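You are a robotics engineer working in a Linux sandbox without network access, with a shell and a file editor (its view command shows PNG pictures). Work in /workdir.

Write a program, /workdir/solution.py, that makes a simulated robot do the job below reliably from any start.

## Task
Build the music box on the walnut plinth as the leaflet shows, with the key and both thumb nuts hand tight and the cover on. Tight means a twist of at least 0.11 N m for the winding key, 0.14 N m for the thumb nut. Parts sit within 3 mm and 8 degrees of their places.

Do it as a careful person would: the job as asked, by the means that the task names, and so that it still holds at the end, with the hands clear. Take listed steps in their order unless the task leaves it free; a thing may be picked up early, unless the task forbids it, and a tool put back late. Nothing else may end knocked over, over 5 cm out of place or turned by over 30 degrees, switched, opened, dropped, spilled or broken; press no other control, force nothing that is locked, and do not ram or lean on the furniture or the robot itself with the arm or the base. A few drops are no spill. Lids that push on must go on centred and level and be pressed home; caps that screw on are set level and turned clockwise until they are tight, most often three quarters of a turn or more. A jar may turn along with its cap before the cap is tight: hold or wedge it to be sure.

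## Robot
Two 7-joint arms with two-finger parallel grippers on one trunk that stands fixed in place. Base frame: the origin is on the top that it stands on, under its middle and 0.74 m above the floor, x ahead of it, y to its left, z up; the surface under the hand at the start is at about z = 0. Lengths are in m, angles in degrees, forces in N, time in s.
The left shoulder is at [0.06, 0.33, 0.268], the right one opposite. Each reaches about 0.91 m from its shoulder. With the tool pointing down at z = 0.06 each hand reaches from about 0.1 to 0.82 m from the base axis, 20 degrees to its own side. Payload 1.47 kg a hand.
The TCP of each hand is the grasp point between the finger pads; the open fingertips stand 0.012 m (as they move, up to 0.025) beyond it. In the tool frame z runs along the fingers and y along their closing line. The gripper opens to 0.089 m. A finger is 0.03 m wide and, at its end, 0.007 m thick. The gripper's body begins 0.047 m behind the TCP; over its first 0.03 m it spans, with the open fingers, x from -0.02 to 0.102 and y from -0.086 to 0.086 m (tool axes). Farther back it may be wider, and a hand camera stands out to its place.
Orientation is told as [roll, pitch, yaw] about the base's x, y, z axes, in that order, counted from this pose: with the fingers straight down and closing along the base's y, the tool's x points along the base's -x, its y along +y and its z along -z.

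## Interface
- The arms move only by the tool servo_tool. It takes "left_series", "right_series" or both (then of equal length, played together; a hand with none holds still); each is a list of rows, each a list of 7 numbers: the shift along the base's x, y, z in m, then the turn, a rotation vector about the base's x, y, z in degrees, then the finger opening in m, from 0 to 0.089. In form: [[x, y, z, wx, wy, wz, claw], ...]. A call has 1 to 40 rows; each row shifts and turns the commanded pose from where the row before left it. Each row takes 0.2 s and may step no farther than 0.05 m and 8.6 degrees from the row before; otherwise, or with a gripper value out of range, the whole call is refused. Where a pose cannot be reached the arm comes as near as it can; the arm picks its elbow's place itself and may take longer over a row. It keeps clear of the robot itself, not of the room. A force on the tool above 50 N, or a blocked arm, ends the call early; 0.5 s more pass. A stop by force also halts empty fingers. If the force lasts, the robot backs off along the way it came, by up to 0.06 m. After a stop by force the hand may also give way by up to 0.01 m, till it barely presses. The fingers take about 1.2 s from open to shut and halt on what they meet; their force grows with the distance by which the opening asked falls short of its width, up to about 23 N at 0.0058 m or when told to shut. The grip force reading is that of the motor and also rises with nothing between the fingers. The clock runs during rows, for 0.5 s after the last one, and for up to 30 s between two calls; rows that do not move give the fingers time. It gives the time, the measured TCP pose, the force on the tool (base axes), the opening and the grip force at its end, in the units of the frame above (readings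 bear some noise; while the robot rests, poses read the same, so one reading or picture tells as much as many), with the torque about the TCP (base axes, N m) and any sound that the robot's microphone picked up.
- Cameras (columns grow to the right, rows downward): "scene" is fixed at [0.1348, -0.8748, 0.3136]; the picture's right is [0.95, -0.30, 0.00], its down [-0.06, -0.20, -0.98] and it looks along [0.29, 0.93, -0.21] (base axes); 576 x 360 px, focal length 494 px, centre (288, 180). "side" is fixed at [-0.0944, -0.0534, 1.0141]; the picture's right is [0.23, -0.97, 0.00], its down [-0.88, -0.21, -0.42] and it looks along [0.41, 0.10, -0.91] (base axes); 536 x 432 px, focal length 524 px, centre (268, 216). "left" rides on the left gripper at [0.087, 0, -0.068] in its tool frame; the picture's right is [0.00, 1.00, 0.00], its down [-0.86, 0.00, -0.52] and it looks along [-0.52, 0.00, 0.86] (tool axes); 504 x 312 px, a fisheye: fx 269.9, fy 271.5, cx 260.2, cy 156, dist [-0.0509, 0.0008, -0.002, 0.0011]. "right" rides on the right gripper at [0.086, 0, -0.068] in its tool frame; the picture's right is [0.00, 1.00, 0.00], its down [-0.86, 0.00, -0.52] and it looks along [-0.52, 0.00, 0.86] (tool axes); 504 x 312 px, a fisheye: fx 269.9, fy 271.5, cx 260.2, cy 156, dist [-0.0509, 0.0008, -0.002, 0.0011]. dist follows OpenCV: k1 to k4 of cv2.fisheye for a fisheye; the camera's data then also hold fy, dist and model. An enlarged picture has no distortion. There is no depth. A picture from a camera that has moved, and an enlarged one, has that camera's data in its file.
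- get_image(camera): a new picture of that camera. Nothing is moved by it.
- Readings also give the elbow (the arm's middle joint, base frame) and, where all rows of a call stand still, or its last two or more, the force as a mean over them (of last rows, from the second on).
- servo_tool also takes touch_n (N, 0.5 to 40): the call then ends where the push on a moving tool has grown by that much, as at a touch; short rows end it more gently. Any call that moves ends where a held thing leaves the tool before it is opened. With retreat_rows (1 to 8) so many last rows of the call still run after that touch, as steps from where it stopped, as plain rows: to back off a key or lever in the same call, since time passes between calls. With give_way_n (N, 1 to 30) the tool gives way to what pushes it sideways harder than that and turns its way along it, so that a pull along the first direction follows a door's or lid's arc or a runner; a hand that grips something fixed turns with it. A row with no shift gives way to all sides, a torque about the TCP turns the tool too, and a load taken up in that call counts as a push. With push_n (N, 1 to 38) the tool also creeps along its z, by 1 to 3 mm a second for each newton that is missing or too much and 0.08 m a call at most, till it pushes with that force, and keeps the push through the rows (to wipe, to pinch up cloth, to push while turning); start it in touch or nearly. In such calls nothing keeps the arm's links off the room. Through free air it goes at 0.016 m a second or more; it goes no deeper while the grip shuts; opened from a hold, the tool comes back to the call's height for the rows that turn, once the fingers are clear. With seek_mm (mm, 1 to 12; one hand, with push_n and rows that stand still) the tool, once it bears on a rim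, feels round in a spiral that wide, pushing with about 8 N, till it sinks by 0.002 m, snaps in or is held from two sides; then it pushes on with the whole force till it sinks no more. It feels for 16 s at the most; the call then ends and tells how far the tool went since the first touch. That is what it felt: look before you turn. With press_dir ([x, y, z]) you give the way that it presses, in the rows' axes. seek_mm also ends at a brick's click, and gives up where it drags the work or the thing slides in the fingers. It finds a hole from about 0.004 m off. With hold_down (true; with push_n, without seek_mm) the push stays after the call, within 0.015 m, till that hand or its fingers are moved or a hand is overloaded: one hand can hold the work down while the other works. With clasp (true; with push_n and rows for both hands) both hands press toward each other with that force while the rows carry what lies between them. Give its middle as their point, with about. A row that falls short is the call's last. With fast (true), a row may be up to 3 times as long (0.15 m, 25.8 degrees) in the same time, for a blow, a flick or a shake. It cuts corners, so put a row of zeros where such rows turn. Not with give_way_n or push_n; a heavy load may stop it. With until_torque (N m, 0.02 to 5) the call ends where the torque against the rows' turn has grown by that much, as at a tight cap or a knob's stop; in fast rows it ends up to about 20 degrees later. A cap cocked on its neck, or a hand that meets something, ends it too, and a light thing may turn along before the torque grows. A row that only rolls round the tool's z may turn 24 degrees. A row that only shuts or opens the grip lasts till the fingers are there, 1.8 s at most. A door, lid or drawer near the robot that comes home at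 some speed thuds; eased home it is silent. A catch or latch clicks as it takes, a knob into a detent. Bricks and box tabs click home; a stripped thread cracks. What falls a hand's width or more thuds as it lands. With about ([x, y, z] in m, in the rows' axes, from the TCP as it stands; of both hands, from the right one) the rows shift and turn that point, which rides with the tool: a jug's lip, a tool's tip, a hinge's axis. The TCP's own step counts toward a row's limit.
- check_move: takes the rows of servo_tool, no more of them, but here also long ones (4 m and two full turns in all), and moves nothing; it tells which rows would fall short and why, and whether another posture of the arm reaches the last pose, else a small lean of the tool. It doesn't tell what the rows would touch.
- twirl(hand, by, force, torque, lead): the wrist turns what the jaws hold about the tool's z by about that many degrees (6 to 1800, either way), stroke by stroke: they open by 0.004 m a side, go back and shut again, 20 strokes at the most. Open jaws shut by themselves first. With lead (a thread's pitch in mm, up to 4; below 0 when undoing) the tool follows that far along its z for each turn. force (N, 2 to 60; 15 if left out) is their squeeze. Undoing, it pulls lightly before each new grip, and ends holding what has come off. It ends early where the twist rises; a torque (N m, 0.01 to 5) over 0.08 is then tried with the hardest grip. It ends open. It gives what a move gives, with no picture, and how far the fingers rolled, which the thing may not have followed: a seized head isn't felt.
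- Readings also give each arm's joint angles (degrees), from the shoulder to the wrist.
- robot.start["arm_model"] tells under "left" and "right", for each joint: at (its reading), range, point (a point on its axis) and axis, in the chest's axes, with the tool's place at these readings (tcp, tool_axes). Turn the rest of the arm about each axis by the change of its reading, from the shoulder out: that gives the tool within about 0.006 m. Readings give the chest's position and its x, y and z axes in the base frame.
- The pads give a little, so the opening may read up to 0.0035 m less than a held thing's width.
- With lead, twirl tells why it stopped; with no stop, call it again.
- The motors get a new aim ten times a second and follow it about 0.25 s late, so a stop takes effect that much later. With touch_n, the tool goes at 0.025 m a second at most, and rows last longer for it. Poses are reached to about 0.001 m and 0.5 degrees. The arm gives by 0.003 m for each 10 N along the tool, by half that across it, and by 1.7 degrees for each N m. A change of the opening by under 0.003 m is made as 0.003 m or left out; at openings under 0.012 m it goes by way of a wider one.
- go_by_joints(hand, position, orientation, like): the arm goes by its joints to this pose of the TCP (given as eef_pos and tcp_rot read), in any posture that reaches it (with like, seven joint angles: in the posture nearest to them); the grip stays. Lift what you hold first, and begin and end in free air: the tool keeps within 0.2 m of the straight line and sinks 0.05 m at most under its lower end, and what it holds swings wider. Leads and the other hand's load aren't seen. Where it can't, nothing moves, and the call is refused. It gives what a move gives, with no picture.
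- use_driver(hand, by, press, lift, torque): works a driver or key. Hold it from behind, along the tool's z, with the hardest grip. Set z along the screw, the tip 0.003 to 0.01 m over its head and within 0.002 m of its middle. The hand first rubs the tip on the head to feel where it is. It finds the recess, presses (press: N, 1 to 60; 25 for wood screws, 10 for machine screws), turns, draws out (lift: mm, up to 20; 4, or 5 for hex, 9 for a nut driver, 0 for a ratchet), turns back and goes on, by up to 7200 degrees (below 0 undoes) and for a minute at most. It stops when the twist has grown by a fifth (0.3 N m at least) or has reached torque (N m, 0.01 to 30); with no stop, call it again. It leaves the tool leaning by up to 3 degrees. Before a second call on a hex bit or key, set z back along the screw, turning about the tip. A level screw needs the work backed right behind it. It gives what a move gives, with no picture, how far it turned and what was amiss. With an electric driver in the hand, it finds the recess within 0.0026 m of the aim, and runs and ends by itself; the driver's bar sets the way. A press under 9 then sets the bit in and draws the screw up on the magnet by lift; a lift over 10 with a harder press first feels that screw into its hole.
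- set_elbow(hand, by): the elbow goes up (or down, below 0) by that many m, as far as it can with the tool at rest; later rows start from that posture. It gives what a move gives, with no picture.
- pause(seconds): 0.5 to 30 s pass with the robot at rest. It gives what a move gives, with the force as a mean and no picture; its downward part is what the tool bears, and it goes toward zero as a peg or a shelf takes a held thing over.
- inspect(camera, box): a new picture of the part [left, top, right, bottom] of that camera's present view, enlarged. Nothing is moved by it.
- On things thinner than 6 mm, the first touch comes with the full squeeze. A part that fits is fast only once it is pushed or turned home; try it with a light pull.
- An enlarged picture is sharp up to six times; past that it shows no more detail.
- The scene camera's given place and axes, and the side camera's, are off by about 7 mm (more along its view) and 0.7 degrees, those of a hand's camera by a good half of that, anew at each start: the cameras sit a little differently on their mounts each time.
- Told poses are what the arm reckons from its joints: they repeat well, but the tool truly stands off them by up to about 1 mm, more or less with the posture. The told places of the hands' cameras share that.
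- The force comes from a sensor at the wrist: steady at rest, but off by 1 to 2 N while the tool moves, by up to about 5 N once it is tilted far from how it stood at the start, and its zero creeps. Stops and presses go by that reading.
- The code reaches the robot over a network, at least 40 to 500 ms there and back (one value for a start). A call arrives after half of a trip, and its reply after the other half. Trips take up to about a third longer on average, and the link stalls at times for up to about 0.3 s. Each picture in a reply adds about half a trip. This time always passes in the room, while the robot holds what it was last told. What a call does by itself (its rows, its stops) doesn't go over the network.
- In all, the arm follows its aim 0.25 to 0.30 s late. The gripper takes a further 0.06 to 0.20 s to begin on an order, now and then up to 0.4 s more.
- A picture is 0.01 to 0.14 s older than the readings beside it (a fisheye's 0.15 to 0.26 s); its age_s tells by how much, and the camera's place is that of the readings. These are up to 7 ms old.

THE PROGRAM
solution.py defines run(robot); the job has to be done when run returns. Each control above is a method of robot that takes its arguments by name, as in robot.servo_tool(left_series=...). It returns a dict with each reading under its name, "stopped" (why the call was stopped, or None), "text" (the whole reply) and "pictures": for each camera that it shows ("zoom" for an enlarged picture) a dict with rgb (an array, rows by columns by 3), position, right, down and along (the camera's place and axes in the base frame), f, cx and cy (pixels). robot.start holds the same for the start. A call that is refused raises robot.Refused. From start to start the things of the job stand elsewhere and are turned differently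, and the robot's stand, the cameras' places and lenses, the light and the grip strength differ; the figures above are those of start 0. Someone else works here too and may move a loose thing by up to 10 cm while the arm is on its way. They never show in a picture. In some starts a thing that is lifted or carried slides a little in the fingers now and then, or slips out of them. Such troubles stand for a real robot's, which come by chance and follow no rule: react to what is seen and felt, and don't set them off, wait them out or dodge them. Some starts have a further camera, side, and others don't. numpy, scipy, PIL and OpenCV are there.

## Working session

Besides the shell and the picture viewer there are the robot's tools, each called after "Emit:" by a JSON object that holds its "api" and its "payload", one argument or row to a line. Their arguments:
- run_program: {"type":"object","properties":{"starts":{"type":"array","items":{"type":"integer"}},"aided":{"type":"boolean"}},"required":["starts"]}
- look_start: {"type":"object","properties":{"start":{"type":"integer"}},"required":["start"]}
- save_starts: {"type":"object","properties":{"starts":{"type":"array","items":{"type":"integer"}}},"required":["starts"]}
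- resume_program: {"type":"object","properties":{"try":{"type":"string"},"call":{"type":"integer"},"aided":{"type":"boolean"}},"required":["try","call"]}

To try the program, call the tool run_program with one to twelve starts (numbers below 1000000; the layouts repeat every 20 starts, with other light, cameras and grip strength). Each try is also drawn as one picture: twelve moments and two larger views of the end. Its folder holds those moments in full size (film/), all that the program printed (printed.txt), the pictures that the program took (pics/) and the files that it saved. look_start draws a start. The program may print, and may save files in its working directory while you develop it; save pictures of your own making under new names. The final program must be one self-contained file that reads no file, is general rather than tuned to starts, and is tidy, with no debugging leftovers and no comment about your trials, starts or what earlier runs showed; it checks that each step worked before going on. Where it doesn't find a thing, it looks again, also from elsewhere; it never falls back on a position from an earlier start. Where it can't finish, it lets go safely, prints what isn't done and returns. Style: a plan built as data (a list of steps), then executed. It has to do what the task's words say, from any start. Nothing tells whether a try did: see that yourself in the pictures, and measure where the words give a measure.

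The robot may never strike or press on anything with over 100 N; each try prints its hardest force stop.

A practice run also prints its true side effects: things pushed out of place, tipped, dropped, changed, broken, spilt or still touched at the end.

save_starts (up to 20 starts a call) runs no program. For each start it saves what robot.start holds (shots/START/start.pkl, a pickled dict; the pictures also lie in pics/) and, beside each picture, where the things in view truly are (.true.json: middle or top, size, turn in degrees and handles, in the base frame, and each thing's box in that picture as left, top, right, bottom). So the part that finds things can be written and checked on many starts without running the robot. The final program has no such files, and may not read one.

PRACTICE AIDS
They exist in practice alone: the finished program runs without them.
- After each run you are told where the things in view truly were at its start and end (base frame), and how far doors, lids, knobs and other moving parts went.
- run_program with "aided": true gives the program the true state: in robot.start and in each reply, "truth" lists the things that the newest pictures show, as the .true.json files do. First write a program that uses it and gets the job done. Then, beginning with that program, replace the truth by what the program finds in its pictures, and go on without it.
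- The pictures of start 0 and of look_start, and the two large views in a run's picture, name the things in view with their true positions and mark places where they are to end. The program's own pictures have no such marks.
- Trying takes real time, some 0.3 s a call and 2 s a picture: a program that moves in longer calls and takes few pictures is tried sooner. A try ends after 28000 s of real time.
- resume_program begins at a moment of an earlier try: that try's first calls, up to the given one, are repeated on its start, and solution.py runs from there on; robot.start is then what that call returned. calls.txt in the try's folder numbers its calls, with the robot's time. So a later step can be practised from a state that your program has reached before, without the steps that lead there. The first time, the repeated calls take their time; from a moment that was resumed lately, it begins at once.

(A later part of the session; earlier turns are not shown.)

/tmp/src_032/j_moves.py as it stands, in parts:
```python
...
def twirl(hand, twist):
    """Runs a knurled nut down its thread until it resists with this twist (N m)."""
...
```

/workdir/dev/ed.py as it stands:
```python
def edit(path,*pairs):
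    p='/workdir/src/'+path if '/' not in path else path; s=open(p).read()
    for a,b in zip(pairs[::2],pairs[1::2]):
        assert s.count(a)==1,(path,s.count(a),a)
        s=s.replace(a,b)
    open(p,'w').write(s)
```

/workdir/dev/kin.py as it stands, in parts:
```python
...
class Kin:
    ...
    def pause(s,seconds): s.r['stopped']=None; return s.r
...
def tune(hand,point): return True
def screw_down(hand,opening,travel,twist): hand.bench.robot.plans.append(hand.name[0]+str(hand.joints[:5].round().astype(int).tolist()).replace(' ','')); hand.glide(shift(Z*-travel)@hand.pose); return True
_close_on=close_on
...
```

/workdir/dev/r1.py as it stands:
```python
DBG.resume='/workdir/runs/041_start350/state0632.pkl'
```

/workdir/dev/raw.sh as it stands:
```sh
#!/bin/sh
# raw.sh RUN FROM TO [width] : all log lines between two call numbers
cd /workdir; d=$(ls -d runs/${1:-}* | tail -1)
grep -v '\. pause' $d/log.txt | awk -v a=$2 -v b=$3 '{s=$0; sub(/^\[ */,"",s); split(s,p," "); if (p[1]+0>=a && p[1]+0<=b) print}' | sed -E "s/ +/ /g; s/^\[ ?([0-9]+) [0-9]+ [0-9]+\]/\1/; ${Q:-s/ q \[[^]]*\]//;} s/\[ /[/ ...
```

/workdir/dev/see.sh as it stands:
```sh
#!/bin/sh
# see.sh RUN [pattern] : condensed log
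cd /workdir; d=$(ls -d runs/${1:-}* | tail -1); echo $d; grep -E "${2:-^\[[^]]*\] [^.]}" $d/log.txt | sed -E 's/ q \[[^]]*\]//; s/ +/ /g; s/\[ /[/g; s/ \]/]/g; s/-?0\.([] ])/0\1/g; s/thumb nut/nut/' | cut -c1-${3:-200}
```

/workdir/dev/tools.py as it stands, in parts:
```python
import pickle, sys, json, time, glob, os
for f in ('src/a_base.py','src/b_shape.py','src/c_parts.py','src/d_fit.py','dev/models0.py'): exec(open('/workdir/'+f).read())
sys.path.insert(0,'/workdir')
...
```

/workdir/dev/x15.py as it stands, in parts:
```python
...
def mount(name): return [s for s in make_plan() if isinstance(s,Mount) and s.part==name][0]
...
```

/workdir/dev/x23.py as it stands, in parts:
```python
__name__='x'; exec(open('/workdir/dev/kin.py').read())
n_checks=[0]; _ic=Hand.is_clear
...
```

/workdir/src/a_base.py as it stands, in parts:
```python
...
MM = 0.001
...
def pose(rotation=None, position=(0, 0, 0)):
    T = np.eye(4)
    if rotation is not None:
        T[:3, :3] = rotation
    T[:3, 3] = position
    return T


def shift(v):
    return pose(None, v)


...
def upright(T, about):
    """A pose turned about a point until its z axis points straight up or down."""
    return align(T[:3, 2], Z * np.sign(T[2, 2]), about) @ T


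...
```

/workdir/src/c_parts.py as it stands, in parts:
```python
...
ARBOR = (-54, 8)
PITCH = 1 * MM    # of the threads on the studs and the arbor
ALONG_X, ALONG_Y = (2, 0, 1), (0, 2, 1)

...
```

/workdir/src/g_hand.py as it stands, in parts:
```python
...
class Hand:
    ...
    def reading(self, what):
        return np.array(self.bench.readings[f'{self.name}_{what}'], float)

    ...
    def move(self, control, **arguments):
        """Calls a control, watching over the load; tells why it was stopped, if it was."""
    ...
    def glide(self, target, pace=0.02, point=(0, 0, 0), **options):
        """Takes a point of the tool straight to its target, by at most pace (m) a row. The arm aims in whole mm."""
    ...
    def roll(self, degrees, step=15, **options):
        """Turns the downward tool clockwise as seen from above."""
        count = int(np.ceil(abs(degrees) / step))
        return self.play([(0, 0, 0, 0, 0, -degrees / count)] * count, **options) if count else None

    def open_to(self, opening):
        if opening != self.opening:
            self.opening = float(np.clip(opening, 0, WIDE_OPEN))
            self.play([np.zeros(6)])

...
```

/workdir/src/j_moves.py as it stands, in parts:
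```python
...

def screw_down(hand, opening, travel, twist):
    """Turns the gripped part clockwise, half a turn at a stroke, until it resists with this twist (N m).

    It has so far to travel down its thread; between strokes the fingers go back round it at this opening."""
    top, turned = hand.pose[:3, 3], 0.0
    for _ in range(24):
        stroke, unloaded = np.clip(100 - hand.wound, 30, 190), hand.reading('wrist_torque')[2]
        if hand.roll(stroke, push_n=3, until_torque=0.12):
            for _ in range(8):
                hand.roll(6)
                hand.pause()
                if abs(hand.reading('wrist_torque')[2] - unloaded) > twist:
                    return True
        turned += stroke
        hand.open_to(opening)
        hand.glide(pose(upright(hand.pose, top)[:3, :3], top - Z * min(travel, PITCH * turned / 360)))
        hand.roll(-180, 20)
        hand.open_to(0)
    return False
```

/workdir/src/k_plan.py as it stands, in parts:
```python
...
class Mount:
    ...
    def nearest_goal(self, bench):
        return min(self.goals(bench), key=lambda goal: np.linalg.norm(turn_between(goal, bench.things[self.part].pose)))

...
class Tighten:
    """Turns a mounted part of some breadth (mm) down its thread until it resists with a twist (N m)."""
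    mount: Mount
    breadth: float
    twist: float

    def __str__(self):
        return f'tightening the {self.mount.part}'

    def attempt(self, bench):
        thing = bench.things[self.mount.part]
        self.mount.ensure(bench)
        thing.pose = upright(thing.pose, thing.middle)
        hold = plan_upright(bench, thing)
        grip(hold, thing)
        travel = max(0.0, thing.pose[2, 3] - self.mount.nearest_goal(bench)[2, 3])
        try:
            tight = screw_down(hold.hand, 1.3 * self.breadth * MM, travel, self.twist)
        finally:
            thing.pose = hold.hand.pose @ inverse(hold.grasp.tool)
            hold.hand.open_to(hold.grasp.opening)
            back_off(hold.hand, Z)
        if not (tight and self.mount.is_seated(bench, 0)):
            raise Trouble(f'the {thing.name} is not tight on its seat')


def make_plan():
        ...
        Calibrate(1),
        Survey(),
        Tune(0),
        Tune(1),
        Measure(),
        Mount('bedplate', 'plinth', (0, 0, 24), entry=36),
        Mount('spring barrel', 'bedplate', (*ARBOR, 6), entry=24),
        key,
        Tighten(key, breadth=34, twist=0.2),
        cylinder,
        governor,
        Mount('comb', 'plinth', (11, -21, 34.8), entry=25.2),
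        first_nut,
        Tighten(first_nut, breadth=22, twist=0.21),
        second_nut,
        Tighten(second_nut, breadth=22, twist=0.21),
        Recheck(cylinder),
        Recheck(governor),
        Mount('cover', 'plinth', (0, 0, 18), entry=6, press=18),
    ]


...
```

```bash
cd /workdir && n=$(grep "== tightening the first" runs/044_start360/log.txt | head -1 | sed -E 's/^\[ *([0-9]+).*/\1/'); Q=' ' sh dev/raw.sh 044_start360 $n $((n+108)) 330 | grep "push_n\|SEAT\|track\|\[0 0 0 0 0 0\].* w 2[0-3]" | sed -E "s/\{.*\}//; s/servo r [0-9]+ //" | cut -c1-150
```

```text
545 SEAT first nut [-0.2 -0.2 6.6] [-0.6 0.1 -0.1]
545 SEAT first nut [-0.2 -0.2 6.6] [-0.6 0.1 -0.1]
551 SEAT first nut [-0.3 0 6.2] [-0.3 0.3 -0.5]
551 SEAT first nut [-0.3 0 6.2] [-0.3 0.3 -0.5]
556 track first nut 0.69 moved [0.1 -0.1 0] [0 0.1 0] ERR [0.3 -0.1 -0.2] yaw -29 tilt 0/0
559 track first nut 0.71 moved [-0.1 0 0] [0 0 0] ERR [0.2 -0.1 -0.2] yaw -29 tilt 0/0
561 . [0 0 0 0 0 0] -> [303.4 5.1 87.9] [0.1 -0.2 76.0] F [0.5 0.4 -0.6] Tz 0.03 w 21.2 q [48 3 5 140 0 38 158]  
562 . [0 0 0 0 0 -30]  -> [303.6 5.3 87.8] [0.1 -0.2 58.9] F [-1.0 -1.6 4.5] Tz 0.03 w 20.4 q [49 3 5 140 0 37 175]  right hand out of reach approache
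565 . [0 0 0 0 0 0] -> [303.3 4.7 85.2] [0.0 0.0 -121.3] F [1.0 -0.4 -0.6] Tz 0.0 w 20.4 q [41 3 13 140 -1 37 -4]  
566 . [0 0 0 0 0 -103.8]  -> [303.3 4.7 84.9] [0.0 0.0 134.6] F [0.5 -1.4 2.2] Tz 0.03 w 20.4 q [44 3 10 140 -1 37 100]  
570 . [0 0 0 0 0 0] -> [303. 5.1 87.8] [0.1 0.1 -44.9] F [0.0 0.5 -0.5] Tz 0.02 w 20.4 q [36 3 18 140 -1 38 -80]  
571 . [0 0 0 0 0 -180.1]  -> [303.5 4.7 87.2] [0.2 0.1 134.7] F [-0.9 -2.2 3.1] Tz 0.03 w 20.4 q [41 3 13 139 -1 38 100]  
574 . [0 0 0 0 0 0] -> [302.7 5.3 86.2] [0.0 0.0 -44.9] F [-0.2 0.1 -0.4] Tz 0.01 w 20.4 q [33 3 21 140 -2 37 -80]  
575 . [0 0 0 0 0 -179.7]  -> [303.5 4.5 85.7] [-0.1 0.3 134.9] F [0.0 -2.7 5.4] Tz 0.03 w 20.4 q [39 3 15 140 -2 37 101]  
579 . [0 0 0 0 0 0] -> [302.7 5.5 85.] [0.1 0.1 -44.8] F [-0.7 -0.5 -0.5] Tz 0.01 w 20.4 q [31 4 23 140 -2 37 -79]  
580 . [0 0 0 0 0 -179.4]  -> [304. 4.4 84.4] [0.3 0.2 135.4] F [-0.9 -5.4 3.5] Tz 0.03 w 20.4 q [37 4 16 139 -2 38 100]  
584 . [0 0 0 0 0 0] -> [301.8 6.6 84.4] [-0.2 0.0 -44.2] F [-1.4 -1.6 0.0] Tz 0.0 w 20.4 q [29 4 25 139 -3 38 -80]  
585 . [0 0 0 0 0 -179.6]  -> [304.8 3.5 84.] [0.0 0.3 135.9] F [4.2 -6.3 2.7] Tz 0.03 w 20.4 q [37 4 17 140 -2 37 100]  
589 . [0 0 0 0 0 0] -> [299.9 8.2 83.9] [-0.2 -0.1 -43.7] F [-1.7 -1.7 0.0] Tz 0.01 w 20.4 q [28 4 26 139 -3 37 -79]  
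590 . [0 0 0 0 0 -179.3]  -> [303.3 4.5 83.2] [0.2 0.3 136.3] F [3.2 -9.2 4.4] Tz 0.04 w 20.4 q [36 4 18 139 -2 37 100]  
594 . [0 0 0 0 0 0] -> [299.4 8.6 83.4] [-0.4 -0.1 -42.9] F [-2.6 -3.3 0.3] Tz 0.01 w 20.4 q [27 4 27 139 -3 38 -80]  
595 . [0 0 0 0 0 -179.8]  -> [301.8 6.6 82.5] [0.5 0.1 137.0] F [-0.1 -8.0 3.4] Tz 0.04 w 20.4 q [36 4 18 139 -2 38 99]  
599 . [0 0 0 0 0 0] -> [301. 7.1 83.1] [-0.4 -0.1 -42.9] F [-3.6 -3.6 0.2] Tz 0.01 w 20.4 q [27 4 28 139 -3 38 -80]  
600 . [0 0 0 0 0 -180.2]  -> [300.6 7.8 82.6] [0.5 0.0 137.3] F [-5.2 -3.1 2.8] Tz 0.02 w 20.4 q [35 4 19 139 -2 38 99]  
604 . [0 0 0 0 0 0] -> [304.2 4.3 83.3] [-0.6 0.1 -42.8] F [-3.5 -3.6 0.6] Tz 0.02 w 22.0 q [26 4 28 139 -3 38 -81]  
605 . [0 0 0 0 0 -181.3]  -> [303.6 10.1 82.3] [-0.1 -0.2 136.1] F [-3.7 7.5 -0.3] Tz 0.03 w 20.4 q [35 4 19 139 -2 37 100]  
609 . [0 0 0 0 0 0] -> [308.4 3.2 83.8] [0.7 0.2 -44.1] F [4.9 4.8 -0.6] Tz -0.02 w 22.0 q [26 4 27 140 -3 36 -81]  
610 . [0 0 0 0 0 -180.6]  -> [305.8 4.3 82.8] [-0.4 0.0 135.4] F [-0.3 5.4 1.6] Tz 0.05 w 22.0 q [34 4 20 140 -2 36 100]  
614 . [0 0 0 0 0 0] -> [305.3 4.5 82.7] [0.5 0.0 -44.9] F [3.5 4.9 -0.4] Tz 0.03 w 20.4 q [25 4 28 140 -3 36 -79]  
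615 . [0 0 0 0 0 -178.8]  -> [305.4 -0.5 81.9] [0.1 0.2 136.4] F [0.1 -7.4 6.2] Tz 0.06 w 20.4 q [33 4 20 140 -2 37 99]  
619 . [0 0 0 0 0 0] -> [299.2 5.5 79.8] [-0.5 -0.2 -43.7] F [-4.8 -4.7 0.8] Tz -0.01 w 20.4 q [24 5 30 140 -4 37 -79]  
620 . [0 0 0 0 0 -178.8]  -> [301.5 5.4 79.2] [0.3 0.2 137.6] F [-1.1 -5.2 4.0] Tz 0.04 w 20.4 q [34 4 20 140 -3 37 99]  
624 . [0 0 0 0 0 0] -> [301.7 5.4 79.7] [-0.6 0.0 -42.5] F [-4.1 -4.6 0.7] Tz 0.01 w 20.4 q [24 5 30 139 -4 37 -80]  
625 . [0 0 0 0 0 -180.4]  -> [300.9 11.1 79.2] [0.0 -0.3 137.6] F [-6.2 4.2 0.8] Tz 0.02 w 20.4 q [34 5 20 139 -2 36 99]  
629 . [0 0 0 0 0 0] -> [307.8 4.1 82.4] [0.5 0.1 -42.9] F [3.4 3.7 -0.5] Tz -0.05 w 21.6 q [25 4 28 140 -3 36 -81]  
630 . [0 0 0 0 0 -181.2]  -> [307. 6.9 81.1] [-0.8 -0.2 135.9] F [0.1 7.7 1.5] Tz 0.07 w 20.4 q [34 4 20 140 -2 36 100]  
634 . [0 0 0 0 0 0] -> [302.7 1.5 79.6] [0.9 0.4 -44.0] F [2.5 4.0 -0.3] Tz 0.01 w 20.4 q [25 3 28 141 -2 35 -81]  
635 . [0 0 0 0 0 -180.7]  -> [302.4 2.3 79.2] [0.4 0.0 135.5] F [0.5 3.8 2.6] Tz 0.02 w 20.4 q [34 4 20 140 -2 37 100]  
639 . [0 0 0 0 0 0] -> [302.5 2.3 79.] [0.6 0.3 -44.9] F [-1.6 -1.6 -0.1] Tz 0.02 w 20.4 q [25 4 29 141 -3 35 -79]  
640 . [0 0 0 0 0 -179.3]  -> [303. 2.4 78.4] [0.7 0.2 135.7] F [-0.7 -3.6 3.2] Tz 0.11 w 20.4 q [34 4 20 140 -3 37 100]  
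644 . [0 0 0 0 0 0] -> [301.9 3.4 80.6] [-0.6 -0.1 -44.2] F [-2.7 -2.9 0.3] Tz -0.01 w 20.4 q [25 4 29 140 -4 37 -79]  
645 . [0 0 0 0 0 -179.2]  -> [301.7 3.9 80.5] [-0.3 -0.4 -53.9] F [-0.6 0.1 0.1] Tz -0.04 w 20.4 q [25 4 29 140 -4 37 -69]  STOP 3 (right hand): the t
```

```bash
cd /workdir && sh dev/raw.sh 044_start360 562 596 330 | sed -E "s/\{.*\}//; s/servo r //" | cut -c1-190
```

```text
562 . 2 [0 0 0 0 0 -30]  -> [303.6 5.3 87.8] [0.1 -0.2 58.9] F [-1.0 -1.6 4.5] Tz 0.03 w 20.4  right hand out of reach approached as far as the arm can: row 2 (row 2: joint 7 at its end (1 i
563 . 1 [0 0 0 0 0 0] -> [303.6 5.3 87.8] [0.1 -0.2 59.0] F [0.0 0.5 -0.5] Tz 0.01 w 28.8  
564 . 9 [0 0 0 0 0 180] -> [303.2 4.9 85.3] [-0.1 0.0 -121.2] F [0.1 0.5 -0.6] Tz 0.0 w 28.8  
565 . 1 [0 0 0 0 0 0] -> [303.3 4.7 85.2] [0.0 0.0 -121.3] F [1.0 -0.4 -0.6] Tz 0.0 w 20.4  
566 . 7 [0 0 0 0 0 -103.8]  -> [303.3 4.7 84.9] [0.0 0.0 134.6] F [0.5 -1.4 2.2] Tz 0.03 w 20.4  
567 . 1 [0 0 0 0 0 0] -> [302.9 5. 83.3] [0.0 0.0 134.8] F [0.1 0.6 -0.6] Tz 0.01 w 28.4  
568 . 2 [0 0 4. 0 0 0] -> [303.1 5.2 88.] [0.0 0.0 134.8] F [0.2 0.4 -0.5] Tz 0.01 w 28.8  
569 . 9 [0 0 0 0 0 180] -> [303.1 5. 87.8] [0.1 0.1 -44.8] F [0.1 0.6 -0.5] Tz 0.02 w 28.8  
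570 . 1 [0 0 0 0 0 0] -> [303. 5.1 87.8] [0.1 0.1 -44.9] F [0.0 0.5 -0.5] Tz 0.02 w 20.4  
571 . 13 [0 0 0 0 0 -180.1]  -> [303.5 4.7 87.2] [0.2 0.1 134.7] F [-0.9 -2.2 3.1] Tz 0.03 w 20.4  
572 . 1 [0 0 0 0 0 0] -> [303.5 4.6 87.1] [0.2 0.1 134.5] F [0.2 0.5 -0.5] Tz 0.01 w 28.8  
573 . 9 [0 0 0 0 0 180] -> [303. 5.5 86.9] [0.1 0.0 -44.9] F [0.4 0.6 -0.5] Tz 0.02 w 28.8  
574 . 1 [0 0 0 0 0 0] -> [302.7 5.3 86.2] [0.0 0.0 -44.9] F [-0.2 0.1 -0.4] Tz 0.01 w 20.4  
575 . 12 [0 0 0 0 0 -179.7]  -> [303.5 4.5 85.7] [-0.1 0.3 134.9] F [0.0 -2.7 5.4] Tz 0.03 w 20.4  
576 . 1 [0 0 0 0 0 0] -> [303.5 4.5 85.7] [-0.1 0.3 134.8] F [-0.1 0.5 -0.4] Tz 0.01 w 28.8  
577 . 1 [0 1. 1. 0 0 0] -> [302.6 6.6 84.6] [-0.1 0.3 135.3] F [0.1 0.4 -0.5] Tz 0.01 w 28.8  
578 . 9 [0 0 0 0 0 180] -> [303. 5.9 85.1] [0.2 0.1 -44.6] F [0.2 0.6 -0.6] Tz 0.01 w 28.8  
579 . 1 [0 0 0 0 0 0] -> [302.7 5.5 85.] [0.1 0.1 -44.8] F [-0.7 -0.5 -0.5] Tz 0.01 w 20.4  
580 . 12 [0 0 0 0 0 -179.4]  -> [304. 4.4 84.4] [0.3 0.2 135.4] F [-0.9 -5.4 3.5] Tz 0.03 w 20.4  
581 . 1 [0 0 0 0 0 0] -> [304. 4.4 84.4] [0.3 0.2 135.3] F [-0.2 0.2 -0.4] Tz 0.01 w 28.8  
582 . 1 [-1. 1. 2. 0 0 0] -> [301.9 6.7 85.4] [0.1 -0.2 135.8] F [0.1 0.3 -0.4] Tz 0.01 w 28.8  
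583 . 9 [0 0 0 0 0 180] -> [302.4 7.3 84.9] [0.0 0.0 -44.0] F [0.1 0.5 -0.6] Tz 0.01 w 28.8  
584 . 1 [0 0 0 0 0 0] -> [301.8 6.6 84.4] [-0.2 0.0 -44.2] F [-1.4 -1.6 0.0] Tz 0.0 w 20.4  
585 . 12 [0 0 0 0 0 -179.6]  -> [304.8 3.5 84.] [0.0 0.3 135.9] F [4.2 -6.3 2.7] Tz 0.03 w 20.4  
586 . 1 [0 0 0 0 0 0] -> [304.8 3.5 83.9] [0.0 0.3 135.8] F [0.2 0.5 -0.5] Tz 0.01 w 28.4  
587 . 1 [-1. 2. 2. 0 0 0] -> [301.2 9.2 84.3] [-0.1 0.0 136.2] F [0.0 0.2 -0.7] Tz 0.01 w 28.8  
588 . 9 [0 0 0 0 0 180] -> [301.1 9.2 84.5] [0.0 -0.1 -43.6] F [-0.1 0.4 -0.6] Tz 0.02 w 28.8  
589 . 1 [0 0 0 0 0 0] -> [299.9 8.2 83.9] [-0.2 -0.1 -43.7] F [-1.7 -1.7 0.0] Tz 0.01 w 20.4  
590 . 12 [0 0 0 0 0 -179.3]  -> [303.3 4.5 83.2] [0.2 0.3 136.3] F [3.2 -9.2 4.4] Tz 0.04 w 20.4  
591 . 1 [0 0 0 0 0 0] -> [303.3 4.5 83.1] [0.2 0.3 136.2] F [0.2 0.6 -0.6] Tz 0.01 w 28.4  
592 . 1 [0 1. 2. 0 0 0] -> [301.3 10.2 84.4] [0.0 -0.2 136.9] F [0.0 0.3 -0.6] Tz 0.01 w 28.4  
593 . 9 [0 0 0 0 0 180] -> [301.1 10.5 84.6] [0.0 -0.1 -42.8] F [0.5 0.6 -0.5] Tz 0.01 w 28.8  
594 . 1 [0 0 0 0 0 0] -> [299.4 8.6 83.4] [-0.4 -0.1 -42.9] F [-2.6 -3.3 0.3] Tz 0.01 w 20.4  
595 . 12 [0 0 0 0 0 -179.8]  -> [301.8 6.6 82.5] [0.5 0.1 137.0] F [-0.1 -8.0 3.4] Tz 0.04 w 20.4  
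596 . 1 [0 0 0 0 0 0] -> [301.8 6.5 82.5] [0.4 0.1 136.9] F [0.0 0.6 -0.6] Tz 0.01 w 28.4  
```

```bash
cd /workdir && python3 - <<'EOF'
exec(open('/workdir/dev/ed.py').read())
s=open('src/j_moves.py').read(); i=s.index('def screw_down(hand')
s=s[:i]+'''def twirl(hand, twist):
    """Runs a knurled nut down its thread until it resists with this twist (N m). The strokes keep the wrist off its ends."""
    for _ in range(20):
        hand.open_to(0.03)
        hand.roll(-110 - hand.wound, 20)
        stopped = hand.move('twirl', hand=hand.name, by=190, force=15, torque=twist, lead=1.0)
        if 'rose to the torque' in (stopped or ''):
            return True
        if hand.width < 0.01:
            break
    return False


def wind(hand, twist):
    """Turns a winged key clockwise, half a turn at a stroke, until it resists with this twist (N m)."""
    for _ in range(20):
        height, unloaded = hand.pose[2, 3], hand.reading('wrist_torque')[2]
        if hand.roll(np.clip(100 - hand.wound, 30, 190), push_n=3, until_torque=0.12):
            for _ in range(8):
                hand.roll(6)
                hand.pause()
                if abs(hand.reading('wrist_torque')[2] - unloaded) > twist:
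                    return True
        again = upright(hand.pose, hand.pose[:3, 3])
        again[2, 3] = height - 0.4 * MM
        hand.open_to(0.045)
        hand.glide(again)
        hand.roll(-180, 20)
        hand.open_to(0)
    return False
'''
open('src/j_moves.py','w').write(s)
edit('c_parts.py', "PITCH = 1 * MM    # of the threads on the studs and the arbor\n", "")
edit('k_plan.py', '''    """Turns a mounted part of some breadth (mm) down its thread until it resists with a twist (N m)."""
    mount: Mount
    breadth: float
    twist: float
''', '''    """Turns a mounted part down its thread, by the given means, until it resists with a twist (N m)."""
    mount: Mount
    means: callable
    twist: float
''', """        travel = max(0.0, thing.pose[2, 3] - self.mount.nearest_goal(bench)[2, 3])
        try:
            tight = screw_down(hold.hand, 1.3 * self.breadth * MM, travel, self.twist)
""", """        try:
            tight = self.means(hold.hand, self.twist)
""", "Tighten(key, breadth=34, twist=0.2)", "Tighten(key, wind, 0.2)", "Tighten(first_nut, breadth=22, twist=0.21)", "Tighten(first_nut, twirl, 0.25)", "Tighten(second_nut, breadth=22, twist=0.21)", "Tighten(second_nut, twirl, 0.25)")
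s=open('dev/kin.py').read()
s=s.replace("def screw_down(hand,opening,travel,twist)","def twirl(hand,twist): hand.glide(shift(Z*-0.007)@hand.pose); return True\ndef wind(hand,twist)").replace("Z*-travel","Z*-0.003")
open('dev/kin.py','w').write(s)
EOF
ls runs/044_start360/state05*; echo "DBG.resume='/workdir/runs/044_start360/state0545.pkl'; DBG.stop=17" > dev/r1.py; ./build.sh dev/dbg.py dev/r1.py
```

```text
runs/044_start360/state0545.pkl
```

Emit:
{"api": "resume_program", "payload": {
  "try": "044_start360",
  "call": 545,
  "aided": true
}}

```text
start 360: the program ran to its end; ended at 1472 s after 153 calls; force stops 0; side effects: none; picture: runs/045_start360/film.png
truly, at the start (base frame, m): walnut plinth middle [0.321, -0.014, 0.03], turned -104.0 degrees; bedplate middle [0.404, 0.207, 0.025], turned 14.0 degrees; spring barrel middle [0.218, 0.292, 0.013], turned 134.0 degrees; pinned cylinder middle [0.323, -0.225, 0.024], turned -90.0 degrees; fan governor middle [0.21, 0.359, 0.017], turned 83.0 degrees; steel comb middle [0.324, -0.328, 0.021], turned -90.0 degrees; clear cover middle [0.417, -0.278, 0.047], turned 89.0 degrees; winding key middle [0.25, 0.158, 0.013], turned -56.0 degrees; thumb nut middle [0.277, -0.226, 0.017], turned 29.0 degrees; thumb nut middle [0.26, -0.31, 0.017], turned -90.0 degrees; music box leaflet middle [0.608, -0.069, 0.133], turned -88.0 degrees; movement board middle [0.325, 0.22, 0.009], turned -90.0 degrees; cover board middle [0.345, -0.27, 0.016], turned -90.0 degrees; pen pot middle [0.65, 0.48, 0.049], turned -70.0 degrees
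truly, at the end (base frame, m): walnut plinth middle [0.32, -0.014, 0.03], turned -104.0 degrees; bedplate middle [0.32, -0.014, 0.039], turned -105.0 degrees; spring barrel middle [0.343, 0.036, 0.038], turned -135.0 degrees; pinned cylinder middle [0.33, -0.028, 0.046], turned -105.0 degrees; fan governor middle [0.311, -0.08, 0.047], turned -105.0 degrees; steel comb middle [0.304, -0.021, 0.04], turned -104.0 degrees; clear cover middle [0.417, -0.278, 0.047], turned 89.0 degrees; winding key middle [0.342, 0.035, 0.057], turned 51.0 degrees; thumb nut middle [0.303, 0.004, 0.054], turned 91.0 degrees; thumb nut middle [0.291, -0.044, 0.054], turned 32.0 degrees
The music box is built.
```

```bash
cd /workdir && Q=' ' sh dev/raw.sh 045_start360 560 700 330 | grep -E "twirl|\[0 0 0 0 0 -?[1-9]" | sed -E "s/\{.*\}//; s/servo r //; s/the twist at the wrist/TW/" | cut -c1-170 | awk 'NR<9 || /twirl/'
```

```text
563 . 3 [0 0 0 0 0 -49.3] -> [303.6 5. 87.3] [-0.1 0.1 -16.0] F [0.0 0.5 -0.7] Tz 0.01 w 29.6 q [54 3 0 139 0 38 -110]  
564 . twirl r  -> [303. 4.9 86.7] [-0.1 0.0 154.2] F [0.1 0.5 -0.4] Tz 0.02 w 31.6 q [55 3 -1 140 0 37 80]  fingers rolled: 190.0 strokes: 2
565 . 10 [0 0 0 0 0 189.7] -> [303.1 5.4 86.6] [0.0 0.1 -16.0] F [-0.1 0.4 -0.6] Tz 0.01 w 31.6 q [46 3 8 139 -1 38 -110]  
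566 . twirl r  -> [303.9 4.8 85.9] [-0.1 0.1 153.9] F [0.1 0.7 -0.5] Tz 0.01 w 32.8 q [49 3 5 140 -1 37 80]  fingers rolled: 190.0 strokes: 2
567 . 10 [0 0 0 0 0 190.5] -> [303.5 4.8 86.] [0.0 0.2 -15.4] F [0.2 0.5 -0.6] Tz 0.01 w 29.6 q [40 3 14 140 -1 38 -110]  
568 . twirl r  -> [302.9 4.9 85.1] [-0.1 -0.1 154.5] F [0.0 0.4 -0.4] Tz 0.01 w 32.8 q [44 3 10 140 -1 37 80]  fingers rolled: 190.0 strokes: 2
569 . 10 [0 0 0 0 0 190.1] -> [302.9 4.5 86.] [0.0 -0.1 -15.4] F [0.2 0.5 -0.5] Tz 0.01 w 29.6 q [35 3 19 140 -2 37 -109]  
570 . twirl r  -> [303.4 4.7 85.5] [0.1 -0.1 154.7] F [0.3 0.5 -0.4] Tz 0.02 w 32.8 q [41 3 13 139 -1 37 80]  fingers rolled: 190.0 strokes: 2
572 . twirl r  -> [303. 4.9 85.2] [0.1 -0.1 154.8] F [0.3 0.4 -0.4] Tz 0.01 w 32.8 q [38 3 16 140 -1 37 80]  fingers rolled: 190.0 strokes: 2
574 . twirl r  -> [303.8 4.6 84.] [0.0 -0.1 154.9] F [0.2 0.5 -0.4] Tz 0.01 w 32.8 q [36 4 18 140 -2 37 80]  fingers rolled: 190.0 strokes: 2
576 . twirl r  -> [302.8 5.1 84.3] [-0.1 0.0 155.0] F [0.4 0.2 -0.6] Tz 0.0 w 32.8 q [34 4 20 140 -2 37 80]  fingers rolled: 190.0 strokes: 2
578 . twirl r  -> [302.7 5. 83.3] [0.1 0.1 155.6] F [0.2 0.4 -0.7] Tz 0.01 w 32.8 q [33 4 21 140 -2 37 80]  fingers rolled: 190.0 strokes: 2
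580 . twirl r  -> [303.8 4.5 83.3] [0.0 -0.1 155.9] F [0.2 0.3 -0.5] Tz 0.01 w 32.8 q [33 4 21 140 -2 37 80]  fingers rolled: 190.0 strokes: 2
582 . twirl r  -> [302.6 5.2 82.7] [0.0 -0.1 155.4] F [0.2 0.4 -0.5] Tz 0.02 w 32.8 q [32 4 22 140 -2 37 80]  fingers rolled: 190.0 strokes: 2
584 . twirl r  -> [304.1 4.6 82.2] [0.0 -0.1 155.6] F [0.2 0.2 -0.4] Tz 0.01 w 32.8 q [32 4 22 140 -2 37 80]  fingers rolled: 190.0 strokes: 2
586 . twirl r  -> [303.1 4.8 82.3] [0.1 0.0 -158.8] F [0.0 0.2 -0.4] Tz 0.0 w 32.8 q [29 4 25 140 -3 37 35]  TW rose to the torque asked for fingers rolled: 152.0 strokes
664 . twirl r  -> [291.7 -44.2 86.5] [0.0 0.0 151.4] F [0.0 0.2 -0.4] Tz 0.0 w 32.8 q [39 -5 12 149 2 36 78]  fingers rolled: 190.0 strokes: 2
666 . twirl r  -> [290.9 -43.2 86.4] [0.0 -0.1 149.6] F [0.1 0.2 -0.5] Tz -0.01 w 32.8 q [34 -5 17 149 3 36 80]  fingers rolled: 190.0 strokes: 2
668 . twirl r  -> [291.3 -44.3 85.6] [0.1 0.0 149.1] F [0.1 0.2 -0.3] Tz 0.0 w 32.8 q [31 -5 20 149 3 36 80]  fingers rolled: 190.0 strokes: 2
670 . twirl r  -> [290.4 -43.7 85.9] [0.1 0.0 149.0] F [0.1 0.1 -0.3] Tz 0.0 w 32.8 q [28 -5 23 149 4 36 80]  fingers rolled: 190.0 strokes: 2
672 . twirl r  -> [291.6 -44.4 85.3] [0.0 0.0 148.3] F [0.3 0.4 -0.5] Tz 0.0 w 32.8 q [26 -5 25 149 4 36 80]  fingers rolled: 190.0 strokes: 2
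674 . twirl r  -> [290.7 -43.7 84.3] [0.1 0.1 148.4] F [0.3 0.2 -0.4] Tz 0.0 w 32.8 q [25 -5 26 149 4 36 80]  fingers rolled: 190.0 strokes: 2
676 . twirl r  -> [291.6 -44.3 83.8] [0.1 0.0 148.4] F [0.4 0.0 -0.2] Tz 0.0 w 32.8 q [24 -5 27 149 4 36 80]  fingers rolled: 190.0 strokes: 2
678 . twirl r  -> [290.2 -43.3 83.3] [0.2 -0.1 148.3] F [0.2 0.3 -0.4] Tz 0.0 w 32.8 q [24 -5 28 149 4 36 80]  fingers rolled: 190.0 strokes: 2
680 . twirl r  -> [291.3 -44.2 83.1] [-0.1 0.1 148.1] F [0.3 0.2 -0.3] Tz 0.0 w 32.8 q [23 -5 28 149 4 35 80]  fingers rolled: 190.0 strokes: 2
682 . twirl r  -> [290.8 -43.8 82.2] [0.0 0.0 148.1] F [0.1 0.4 -0.2] Tz 0.01 w 32.8 q [23 -5 28 149 4 35 80]  fingers rolled: 190.0 strokes: 2
684 . twirl r  -> [291.1 -43.9 81.7] [0.1 0.1 148.2] F [0.3 0.2 -0.3] Tz 0.0 w 32.8 q [23 -5 29 149 4 35 80]  fingers rolled: 190.0 strokes: 2
686 . twirl r  -> [291.6 -43.6 81.3] [0.0 -0.2 -150.9] F [0.2 0.3 -0.3] Tz 0.0 w 32.8 q [26 -4 25 149 3 35 20]  fingers rolled: 190.0 strokes: 2
688 . twirl r  -> [291. -44.2 81.4] [0.0 -0.1 -34.6] F [0.1 0.4 -0.3] Tz 0.01 w 32.8 q [32 -4 19 149 2 35 -96]  TW rose to the torque asked for fingers rolled: 10.0 strok
```

```bash
cd /workdir && sh dev/see.sh 044_start355 '\] (!|==|PLAN|STUDY|load|   found)' 170 | awk '/mounting the cyl/{f=1} f' | head -34; sh dev/see.sh 044_start355 '\] (load bed|STUDY bed)' 150 | head; for s in 357 360 363 365 359; do sh dev/see.sh 044_start$s '\] !|leant|blocked' 130 | grep -v "stale\|like" | head -8; done
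```

```text
[374 659 958] == mounting the cylinder
[386 679 983] STUDY cylinder 0.36 [322. -239.9 23.8] [178.9 -0.1 -86.3] moved 0.4 ERR [0 0.1 -0.2] yaw 1 tilt 179/0 [383, 386]
[386 679 986] PLAN cylinder [('r', 22, 'tilt 15'), ('r', 22, 'tilt 0')]
[399 708 1008] load cylinder 0.46 moved [-0.1 -0.1 0.5] [0 -0.2 -0.1] ERR [0.2 -0.2 0.1] yaw -0 tilt 15/2
[400 710 1011] !! While mounting the cylinder: the cylinder slipped out of the fingers.
[400 710 1011] == mounting the cylinder
[408 722 1027] found cylinder 0.26 [346.5 -239.4 27.2] [179.7 -17.1 -91.3] ERR [-2.5 -1.4 8.2] yaw -5 tilt 163/158
[414 737 1040] STUDY cylinder 0.42 [348.7 -237.5 18.2] [-178.8 0 -86.3] moved 9.4 ERR [-0.3 0.5 -0.8] yaw -0 tilt 179/158 [411, 414]
[414 737 1055] PLAN cylinder None
[414 737 1124] !! While mounting the cylinder: neither hand can take the cylinder.
[414 737 1124] == mounting the cylinder
[426 787 1159] STUDY cylinder 0.43 [348.8 -237.5 18.4] [179.6 0.1 -86.2] moved 0.3 ERR [-0.2 0.5 -0.6] yaw -0 tilt 180/158 [423, 426]
[426 787 1182] PLAN cylinder [('r', 70, 'tilt 0'), ('r', 70, 'tilt 38'), ('l', 22, 'tilt 37'), ('l', 22, 'tilt 0')]
[440 830 1218] load cylinder 0.39 moved [-1.8 0 0.1] [0.1 -0.2 -0.1] ERR [0.4 0.1 -0.4] yaw -0 tilt 30/158
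[444 836 1227] load cylinder 0.67 moved [0 0 2.5] [0.1 0.1 -0.1] ERR [0.4 0.4 -0.1] yaw -0 tilt 7/166
[461 861 1271] load cylinder 0.48 moved [-0.3 0.1 -0.2] [0 -0.1 0.2] ERR [-0.6 0 -0.1] yaw -1 tilt 7/166
[464 867 1283] load cylinder 0.50 moved [-0.1 0 0.1] [0 -0.2 0.1] ERR [-0.2 0.1 -0.9] yaw -0 tilt 45/128
[470 873 1294] load cylinder 0.47 moved [0 0.1 0] [0 -0.1 0.1] ERR [0 0.1 -0.4] yaw -0 tilt 45/128
[486 898 1328] STUDY cylinder 0.44 [310.7 -32.1 45.3] [-49.4 -0.1 -91.2] moved 0.5 ERR [-0.3 0.9 -0.7] yaw -0 tilt 49/135 [483, 486]
[486 898 1328] == mounting the governor
[498 924 1360] STUDY governor 0.54 [163.2 196.3 0.1] [-0.3 -0.6 -12.8] moved 6.1 ERR [0 0.4 0.1] yaw 0 tilt 1/0 [495, 498]
[498 924 1366] PLAN governor [('r', 26, 'tilt 1'), ('r', 26, 'tilt 0')]
[512 953 1387] load governor 0.43 moved [2.4 0 7.9] [-0.2 -10.5 0.3] ERR [2.1 -1.2 11.6] yaw 2 tilt 11/12
[512 953 1387] !! While mounting the governor: the governor cannot be put there as it is held.
[518 969 1401] == mounting the governor
[526 981 1414] ! stale governor ERR [-0.3 -0.2 11.8] yaw 2 tilt 0/0
[532 993 1425] STUDY governor 0.58 [190.9 -119.9 0.1] [0.1 0 -151.3] moved 11.6 ERR [-0.1 0.1 0.1] yaw 1 tilt 0/0 [529, 532]
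[532 993 1427] PLAN governor [('r', 26, 'tilt 0'), ('r', 26, 'tilt 0')]
[545 1016 1444] load governor 0.72 moved [-0.1 -0.1 0.6] [0 0.5 -0.1] ERR [-0.1 -0.5 -0.3] yaw -0 tilt 0/0
[549 1022 1452] load governor 0.76 moved [-0.2 0 0.2] [0 0.2 -0.1] ERR [-0.1 -0.5 -0.5] yaw -0 tilt 0/0
[555 1028 1460] load governor 0.70 moved [-0.3 0 0.3] [-0.1 0.2 0] ERR [0.3 -0.8 -0.4] yaw 0 tilt 0/1
[573 1055 1496] STUDY governor 0.64 [307.2 -86.3 29.5] [0.1 0 -90.5] moved 0.8 ERR [0.2 -0.3 -0.5] yaw 1 tilt 0/0 [570, 573]
[573 1055 1496] == mounting the comb
[585 1073 1523] STUDY comb 0.63 [320.7 -343.7 15.9] [0 -0.2 -85.8] moved 0.7 ERR [0.6 -0.2 -0.1] yaw 0 tilt 0/0 [582, 585]
runs/044_start355
[97 195 430] STUDY bedplate 0.58 [372.3 220.2 16.7] [-0.1 0 -90.4] moved 0.4 ERR [-0.7 0.2 -0.3] yaw -0 tilt 0/0 [94, 97]
[123 240 470] STUDY bedplate 0.60 [372. 220.3 17.2] [0 0.1 -91.1] moved 0.3 ERR [-1. 0.3 0.2] yaw -0 tilt 0/0 [120, 123]
[136 261 491] load bedplate 0.70 moved [-0.1 0.1 0.3] [0 -0.1 0.2] ERR [-0.2 0.6 0] yaw -0 tilt 0/0
[152 288 530] STUDY bedplate 0.61 [374.9 179.1 15.4] [0.1 -5.6 -92.8] moved 1.6 ERR [-1.1 0.6 0.3] yaw -1 tilt 6/6 [149, 152]
[166 311 556] load bedplate 0.65 moved [-0.1 0.1 -0.1] [0 -0.1 0.2] ERR [-0.6 0.5 -0.7] yaw 0 tilt 5/6
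[170 316 564] load bedplate 0.65 moved [0 0 0.1] [0.2 0 0] ERR [-0.8 0.8 -0.3] yaw -0 tilt 0/1
[176 322 574] load bedplate 0.67 moved [0.1 0 -0.1] [0.1 0 0] ERR [-0.8 0.5 -0.3] yaw -0 tilt 0/1
[195 360 624] STUDY bedplate 0.58 [298.8 -20 23.7] [-0.1 0.1 -90] moved 0.2 ERR [-0.2 0.9 -0.3] yaw -0 tilt 0/0 [192, 195]
runs/044_start357
[93 195 436] ! moved governor 0.35 [190.3 235.9 0.4] [0.7 -1.4 149.9] ERR [0.8 0.9 0.3] yaw -2 tilt 2/0
[448 837 1196] ! moved cover 0.57 [412.1 -287.8 6.9] [0.1 0 89.] ERR [0.2 0.2 -1.6] yaw 180 tilt 0/0
[711 1250 1836] !SEAT first nut [0.5 3.9 0] [0.3 0.2 2.6]
[926 1620 2235] !! The music box is built.
runs/044_start360
[884 1596 2232] !! The music box is built.
runs/044_start363
[2 1 2] !CAL left 0.27 [0 0 0] [0 0 0]
[692 1318 1885] !track second nut 0.03 moved [-0.3 -0.1 0.1] [0 0 0] ERR [87.5 -10.6 -0.5] yaw -83 tilt 0/0
[693 1321 1887] !! While mounting the second nut: the second thumb nut is not where it was.
[701 1332 1897] ! moved second nut 0.64 [192.1 -308.1 7.7] [2.8 -1.7 178.8] ERR [0.4 -0.7 -0.3] yaw -112 tilt 3/0
[864 1628 2331] . servo r 9 [0 0 0 0 0 180] -> [179.3 -152.4 81.2] [-0.9, -0.2, 109.1] F [-1.0, -0.4, -0.7] Tz -0.01 w 28.9 room -
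[865 1629 2335] . servo r 1 [0 0 0 0 0 0] -> [177. -154.1 81.5] [-0.8, 0.1, 109.4] F [-8.2, -3.2, 1.3] Tz 0.05 w 21.6 room -1 the 
[866 1630 2339] . servo r 13 [0 0 0 0 0 -190] {'push_n': 3, 'until_torque': 0.12} -> [176.9 -153.8 81.2] [-0.6, 0.0, 108.5] F [-0.
runs/044_start365
[94 188 413] ! moved governor 0.38 [161.4 252.5 -6.5] [1.5 -3.6 76.] ERR [-6.4 4.4 -6.6] yaw 177 tilt 4/0
[172 327 567] !! While mounting the spring barrel: the spring barrel slipped out of the fingers.
[925 1586 2168] !! The music box is built.
runs/044_start359
[337 674 994] ! moved cover 0.44 [385.5 -415.4 7.3] [-0.7 -0.3 0] ERR [-0.7 1.1 -1.2] yaw 179 tilt 1/0
[337 674 994] ! moved first nut 0.63 [209.4 -409.9 7.] [-0.7 -0.2 -179.5] ERR [-0.6 0 -1.] yaw -89 tilt 1/0
[694 1303 1886] . servo r 9 [0 0 0 0 0 180] -> [230 -106. 81.6] [-0.7, 0.0, 107.1] F [-0.7, -0.4, 0.7] Tz 0.0 w 28.8 room -7 stopp
[695 1305 1889] . servo r 1 [0 0 0 0 0 0] -> [228.7 -107.5 81.6] [-0.5, 0.3, 107.4] F [-6.0, -3.2, 2.6] Tz 0.06 w 21.3 room -7 the
[696 1306 1891] . servo r 13 [0 0 0 0 0 -190] {'push_n': 3, 'until_torque': 0.12} -> [228.7 -107.5 81.6] [-0.5, 0.3, 107.4] F [-5.
[697 1308 1895] . servo r 1 [0 0 0 0 0 0] -> [228.9 -107.8 81.4] [-0.6, 0.6, 107.5] F [-0.9, -0.2, 0.5] Tz 0.0 w 27.9 room -7 the 
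[698 1310 1898] . servo r 1 [-1. 2. 0 0.4 0.8 0] -> [234.1 -112.2 84.1] [-1.9, 2.0, 107.2] F [-3.2, 0.0, 0.5] Tz 0.02 w 28.8 room 
```

```bash
cd /workdir && Q=' ' sh dev/raw.sh 044_start359 640 700 400 | grep -E "\[0 0 0 0 0 180|go_by|SEAT" | sed -E "s/\{.*\}//; s/servo r //" | cut -c1-330 | awk 'NR<4||NR%2==0' ; Q=' ' sh dev/raw.sh 044_start363 770 866 400 | grep -E "\[0 0 0 0 0 180|go_by" | sed -E "s/\{.*\}//; s/servo r //" | cut -c1-330 | awk 'NR<3||NR%3==0'
```

```text
652 . 9 [0 0 0 0 0 180] -> [227.7 -105.2 82.1] [0.1 0.3 -58.2] F [-0.7 -0.2 0.8] Tz 0.0 w 27.9 q [50 -22 4 166 3 36 -71]  
673 . 9 [0 0 0 0 0 180] -> [227.1 -106.3 81.4] [-0.1 0.1 67.5] F [-1.1 0.0 1.0] Tz 0.0 w 28.8 q [87 -27 -39 165 -27 40 -175]  
694 . 9 [0 0 0 0 0 180] -> [230 -106. 81.6] [-0.7 0.0 107.1] F [-0.7 -0.4 0.7] Tz 0.0 w 28.8 q [134 -110 -75 158 -85 114 -177] room -7 STOP 5 (right hand): the arm was blocked (forearm on somethi right hand out of reach approached as far as the arm can: row 5 (row 5: joint 2 7 at its end (1 is at the shoulder); short by 0.001 m 
699 . 9 [0 0 0 0 0 180] -> [234.2 -112.9 84.5] [-2.0 2.1 107.3] F [-3.2 0.2 0.3] Tz 0.02 w 28.5 q [135 -110 -74 158 -85 117 -176] room -9 right hand out of reach approached as far as the arm can: row 1 (row 1: joint 7 at its end (1 is at the shoulder); short by 0.0 m and 20.0 degrees) the right forearm leant on something up to 3
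773 . 9 [0 0 0 0 0 180] -> [173.9 -150.3 85.] [-0.2 0.2 3.9] F [-0.8 -0.4 -0.5] Tz 0.01 w 28.3 q [108 -71 -63 172 -60 75 -83] room 66 
778 . 9 [0 0 0 0 0 180] -> [173.4 -150.3 83.9] [0.1 0.2 1.0] F [-0.9 -0.4 -0.5] Tz 0.03 w 28.3 q [103 -64 -59 173 -56 68 -84] room 60 
783 . 9 [0 0 0 0 0 180] -> [174.3 -150.4 83.2] [0.2 0.3 -2.6] F [-0.6 0.1 -0.3] Tz 0.02 w 28.3 q [99 -59 -54 174 -51 62 -84] room 57 
798 . 9 [0 0 0 0 0 180] -> [177.4 -150.2 83.9] [0.1 0.2 -15.2] F [-0.9 -0.4 -0.4] Tz 0.01 w 28.3 q [85 -48 -38 176 -36 51 -84] room 48 
813 . 9 [0 0 0 0 0 180] -> [176.4 -151.1 82.6] [0.0 0.1 -24.5] F [-0.7 -0.4 -0.5] Tz 0.03 w 28.9 q [74 -44 -24 177 -23 47 -83] room 42 
843 . 9 [0 0 0 0 0 180] -> [176.3 -151.8 81.3] [0.2 -0.1 88.0] F [-1.0 -0.5 -0.7] Tz 0.02 w 27.9 q [98 -58 -54 174 -51 61 -176] room 56 
```

```bash
cd /workdir && python3 - <<'EOF'
exec(open('/workdir/dev/ed.py').read())
edit('j_moves.py', """        if hand.roll(np.clip(100 - hand.wound, 30, 190), push_n=3, until_torque=0.12):
            for _ in range(8):
                hand.roll(6)
                hand.pause()
                if abs(hand.reading('wrist_torque')[2] - unloaded) > twist:
                    return True
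""", """        if hand.roll(np.clip(100 - hand.wound, 0, 190), push_n=3, until_torque=0.12):
            # Less will do if the twist stops rising, since the plinth may be turning along.
            for enough in np.linspace(twist, 0.7 * twist, 6):
                hand.roll(6)
                hand.pause()
                if abs(hand.reading('wrist_torque')[2] - unloaded) > enough:
                    return True
""", "        hand.roll(-180, 20)\n", "        if hand.wound > 20:\n            hand.roll(-180, 20)\n")
edit('k_plan.py', "Tighten(first_nut, twirl, 0.25)", "Tighten(first_nut, twirl, 0.23)", "Tighten(second_nut, twirl, 0.25)", "Tighten(second_nut, twirl, 0.23)", "Tighten(key, wind, 0.2)", "Tighten(key, wind, 0.21)")
EOF
./build.sh; awk 'length>125' solution.py | wc -l; awk 'length>132 {print FILENAME": "length}' src/*.py | sort | uniq -c | wc -l; python3 -m pyflakes solution.py 2>&1 | head; ./build.sh dev/dbg.py
```

```text
27
7
python3.13: No module named pyflakes
```

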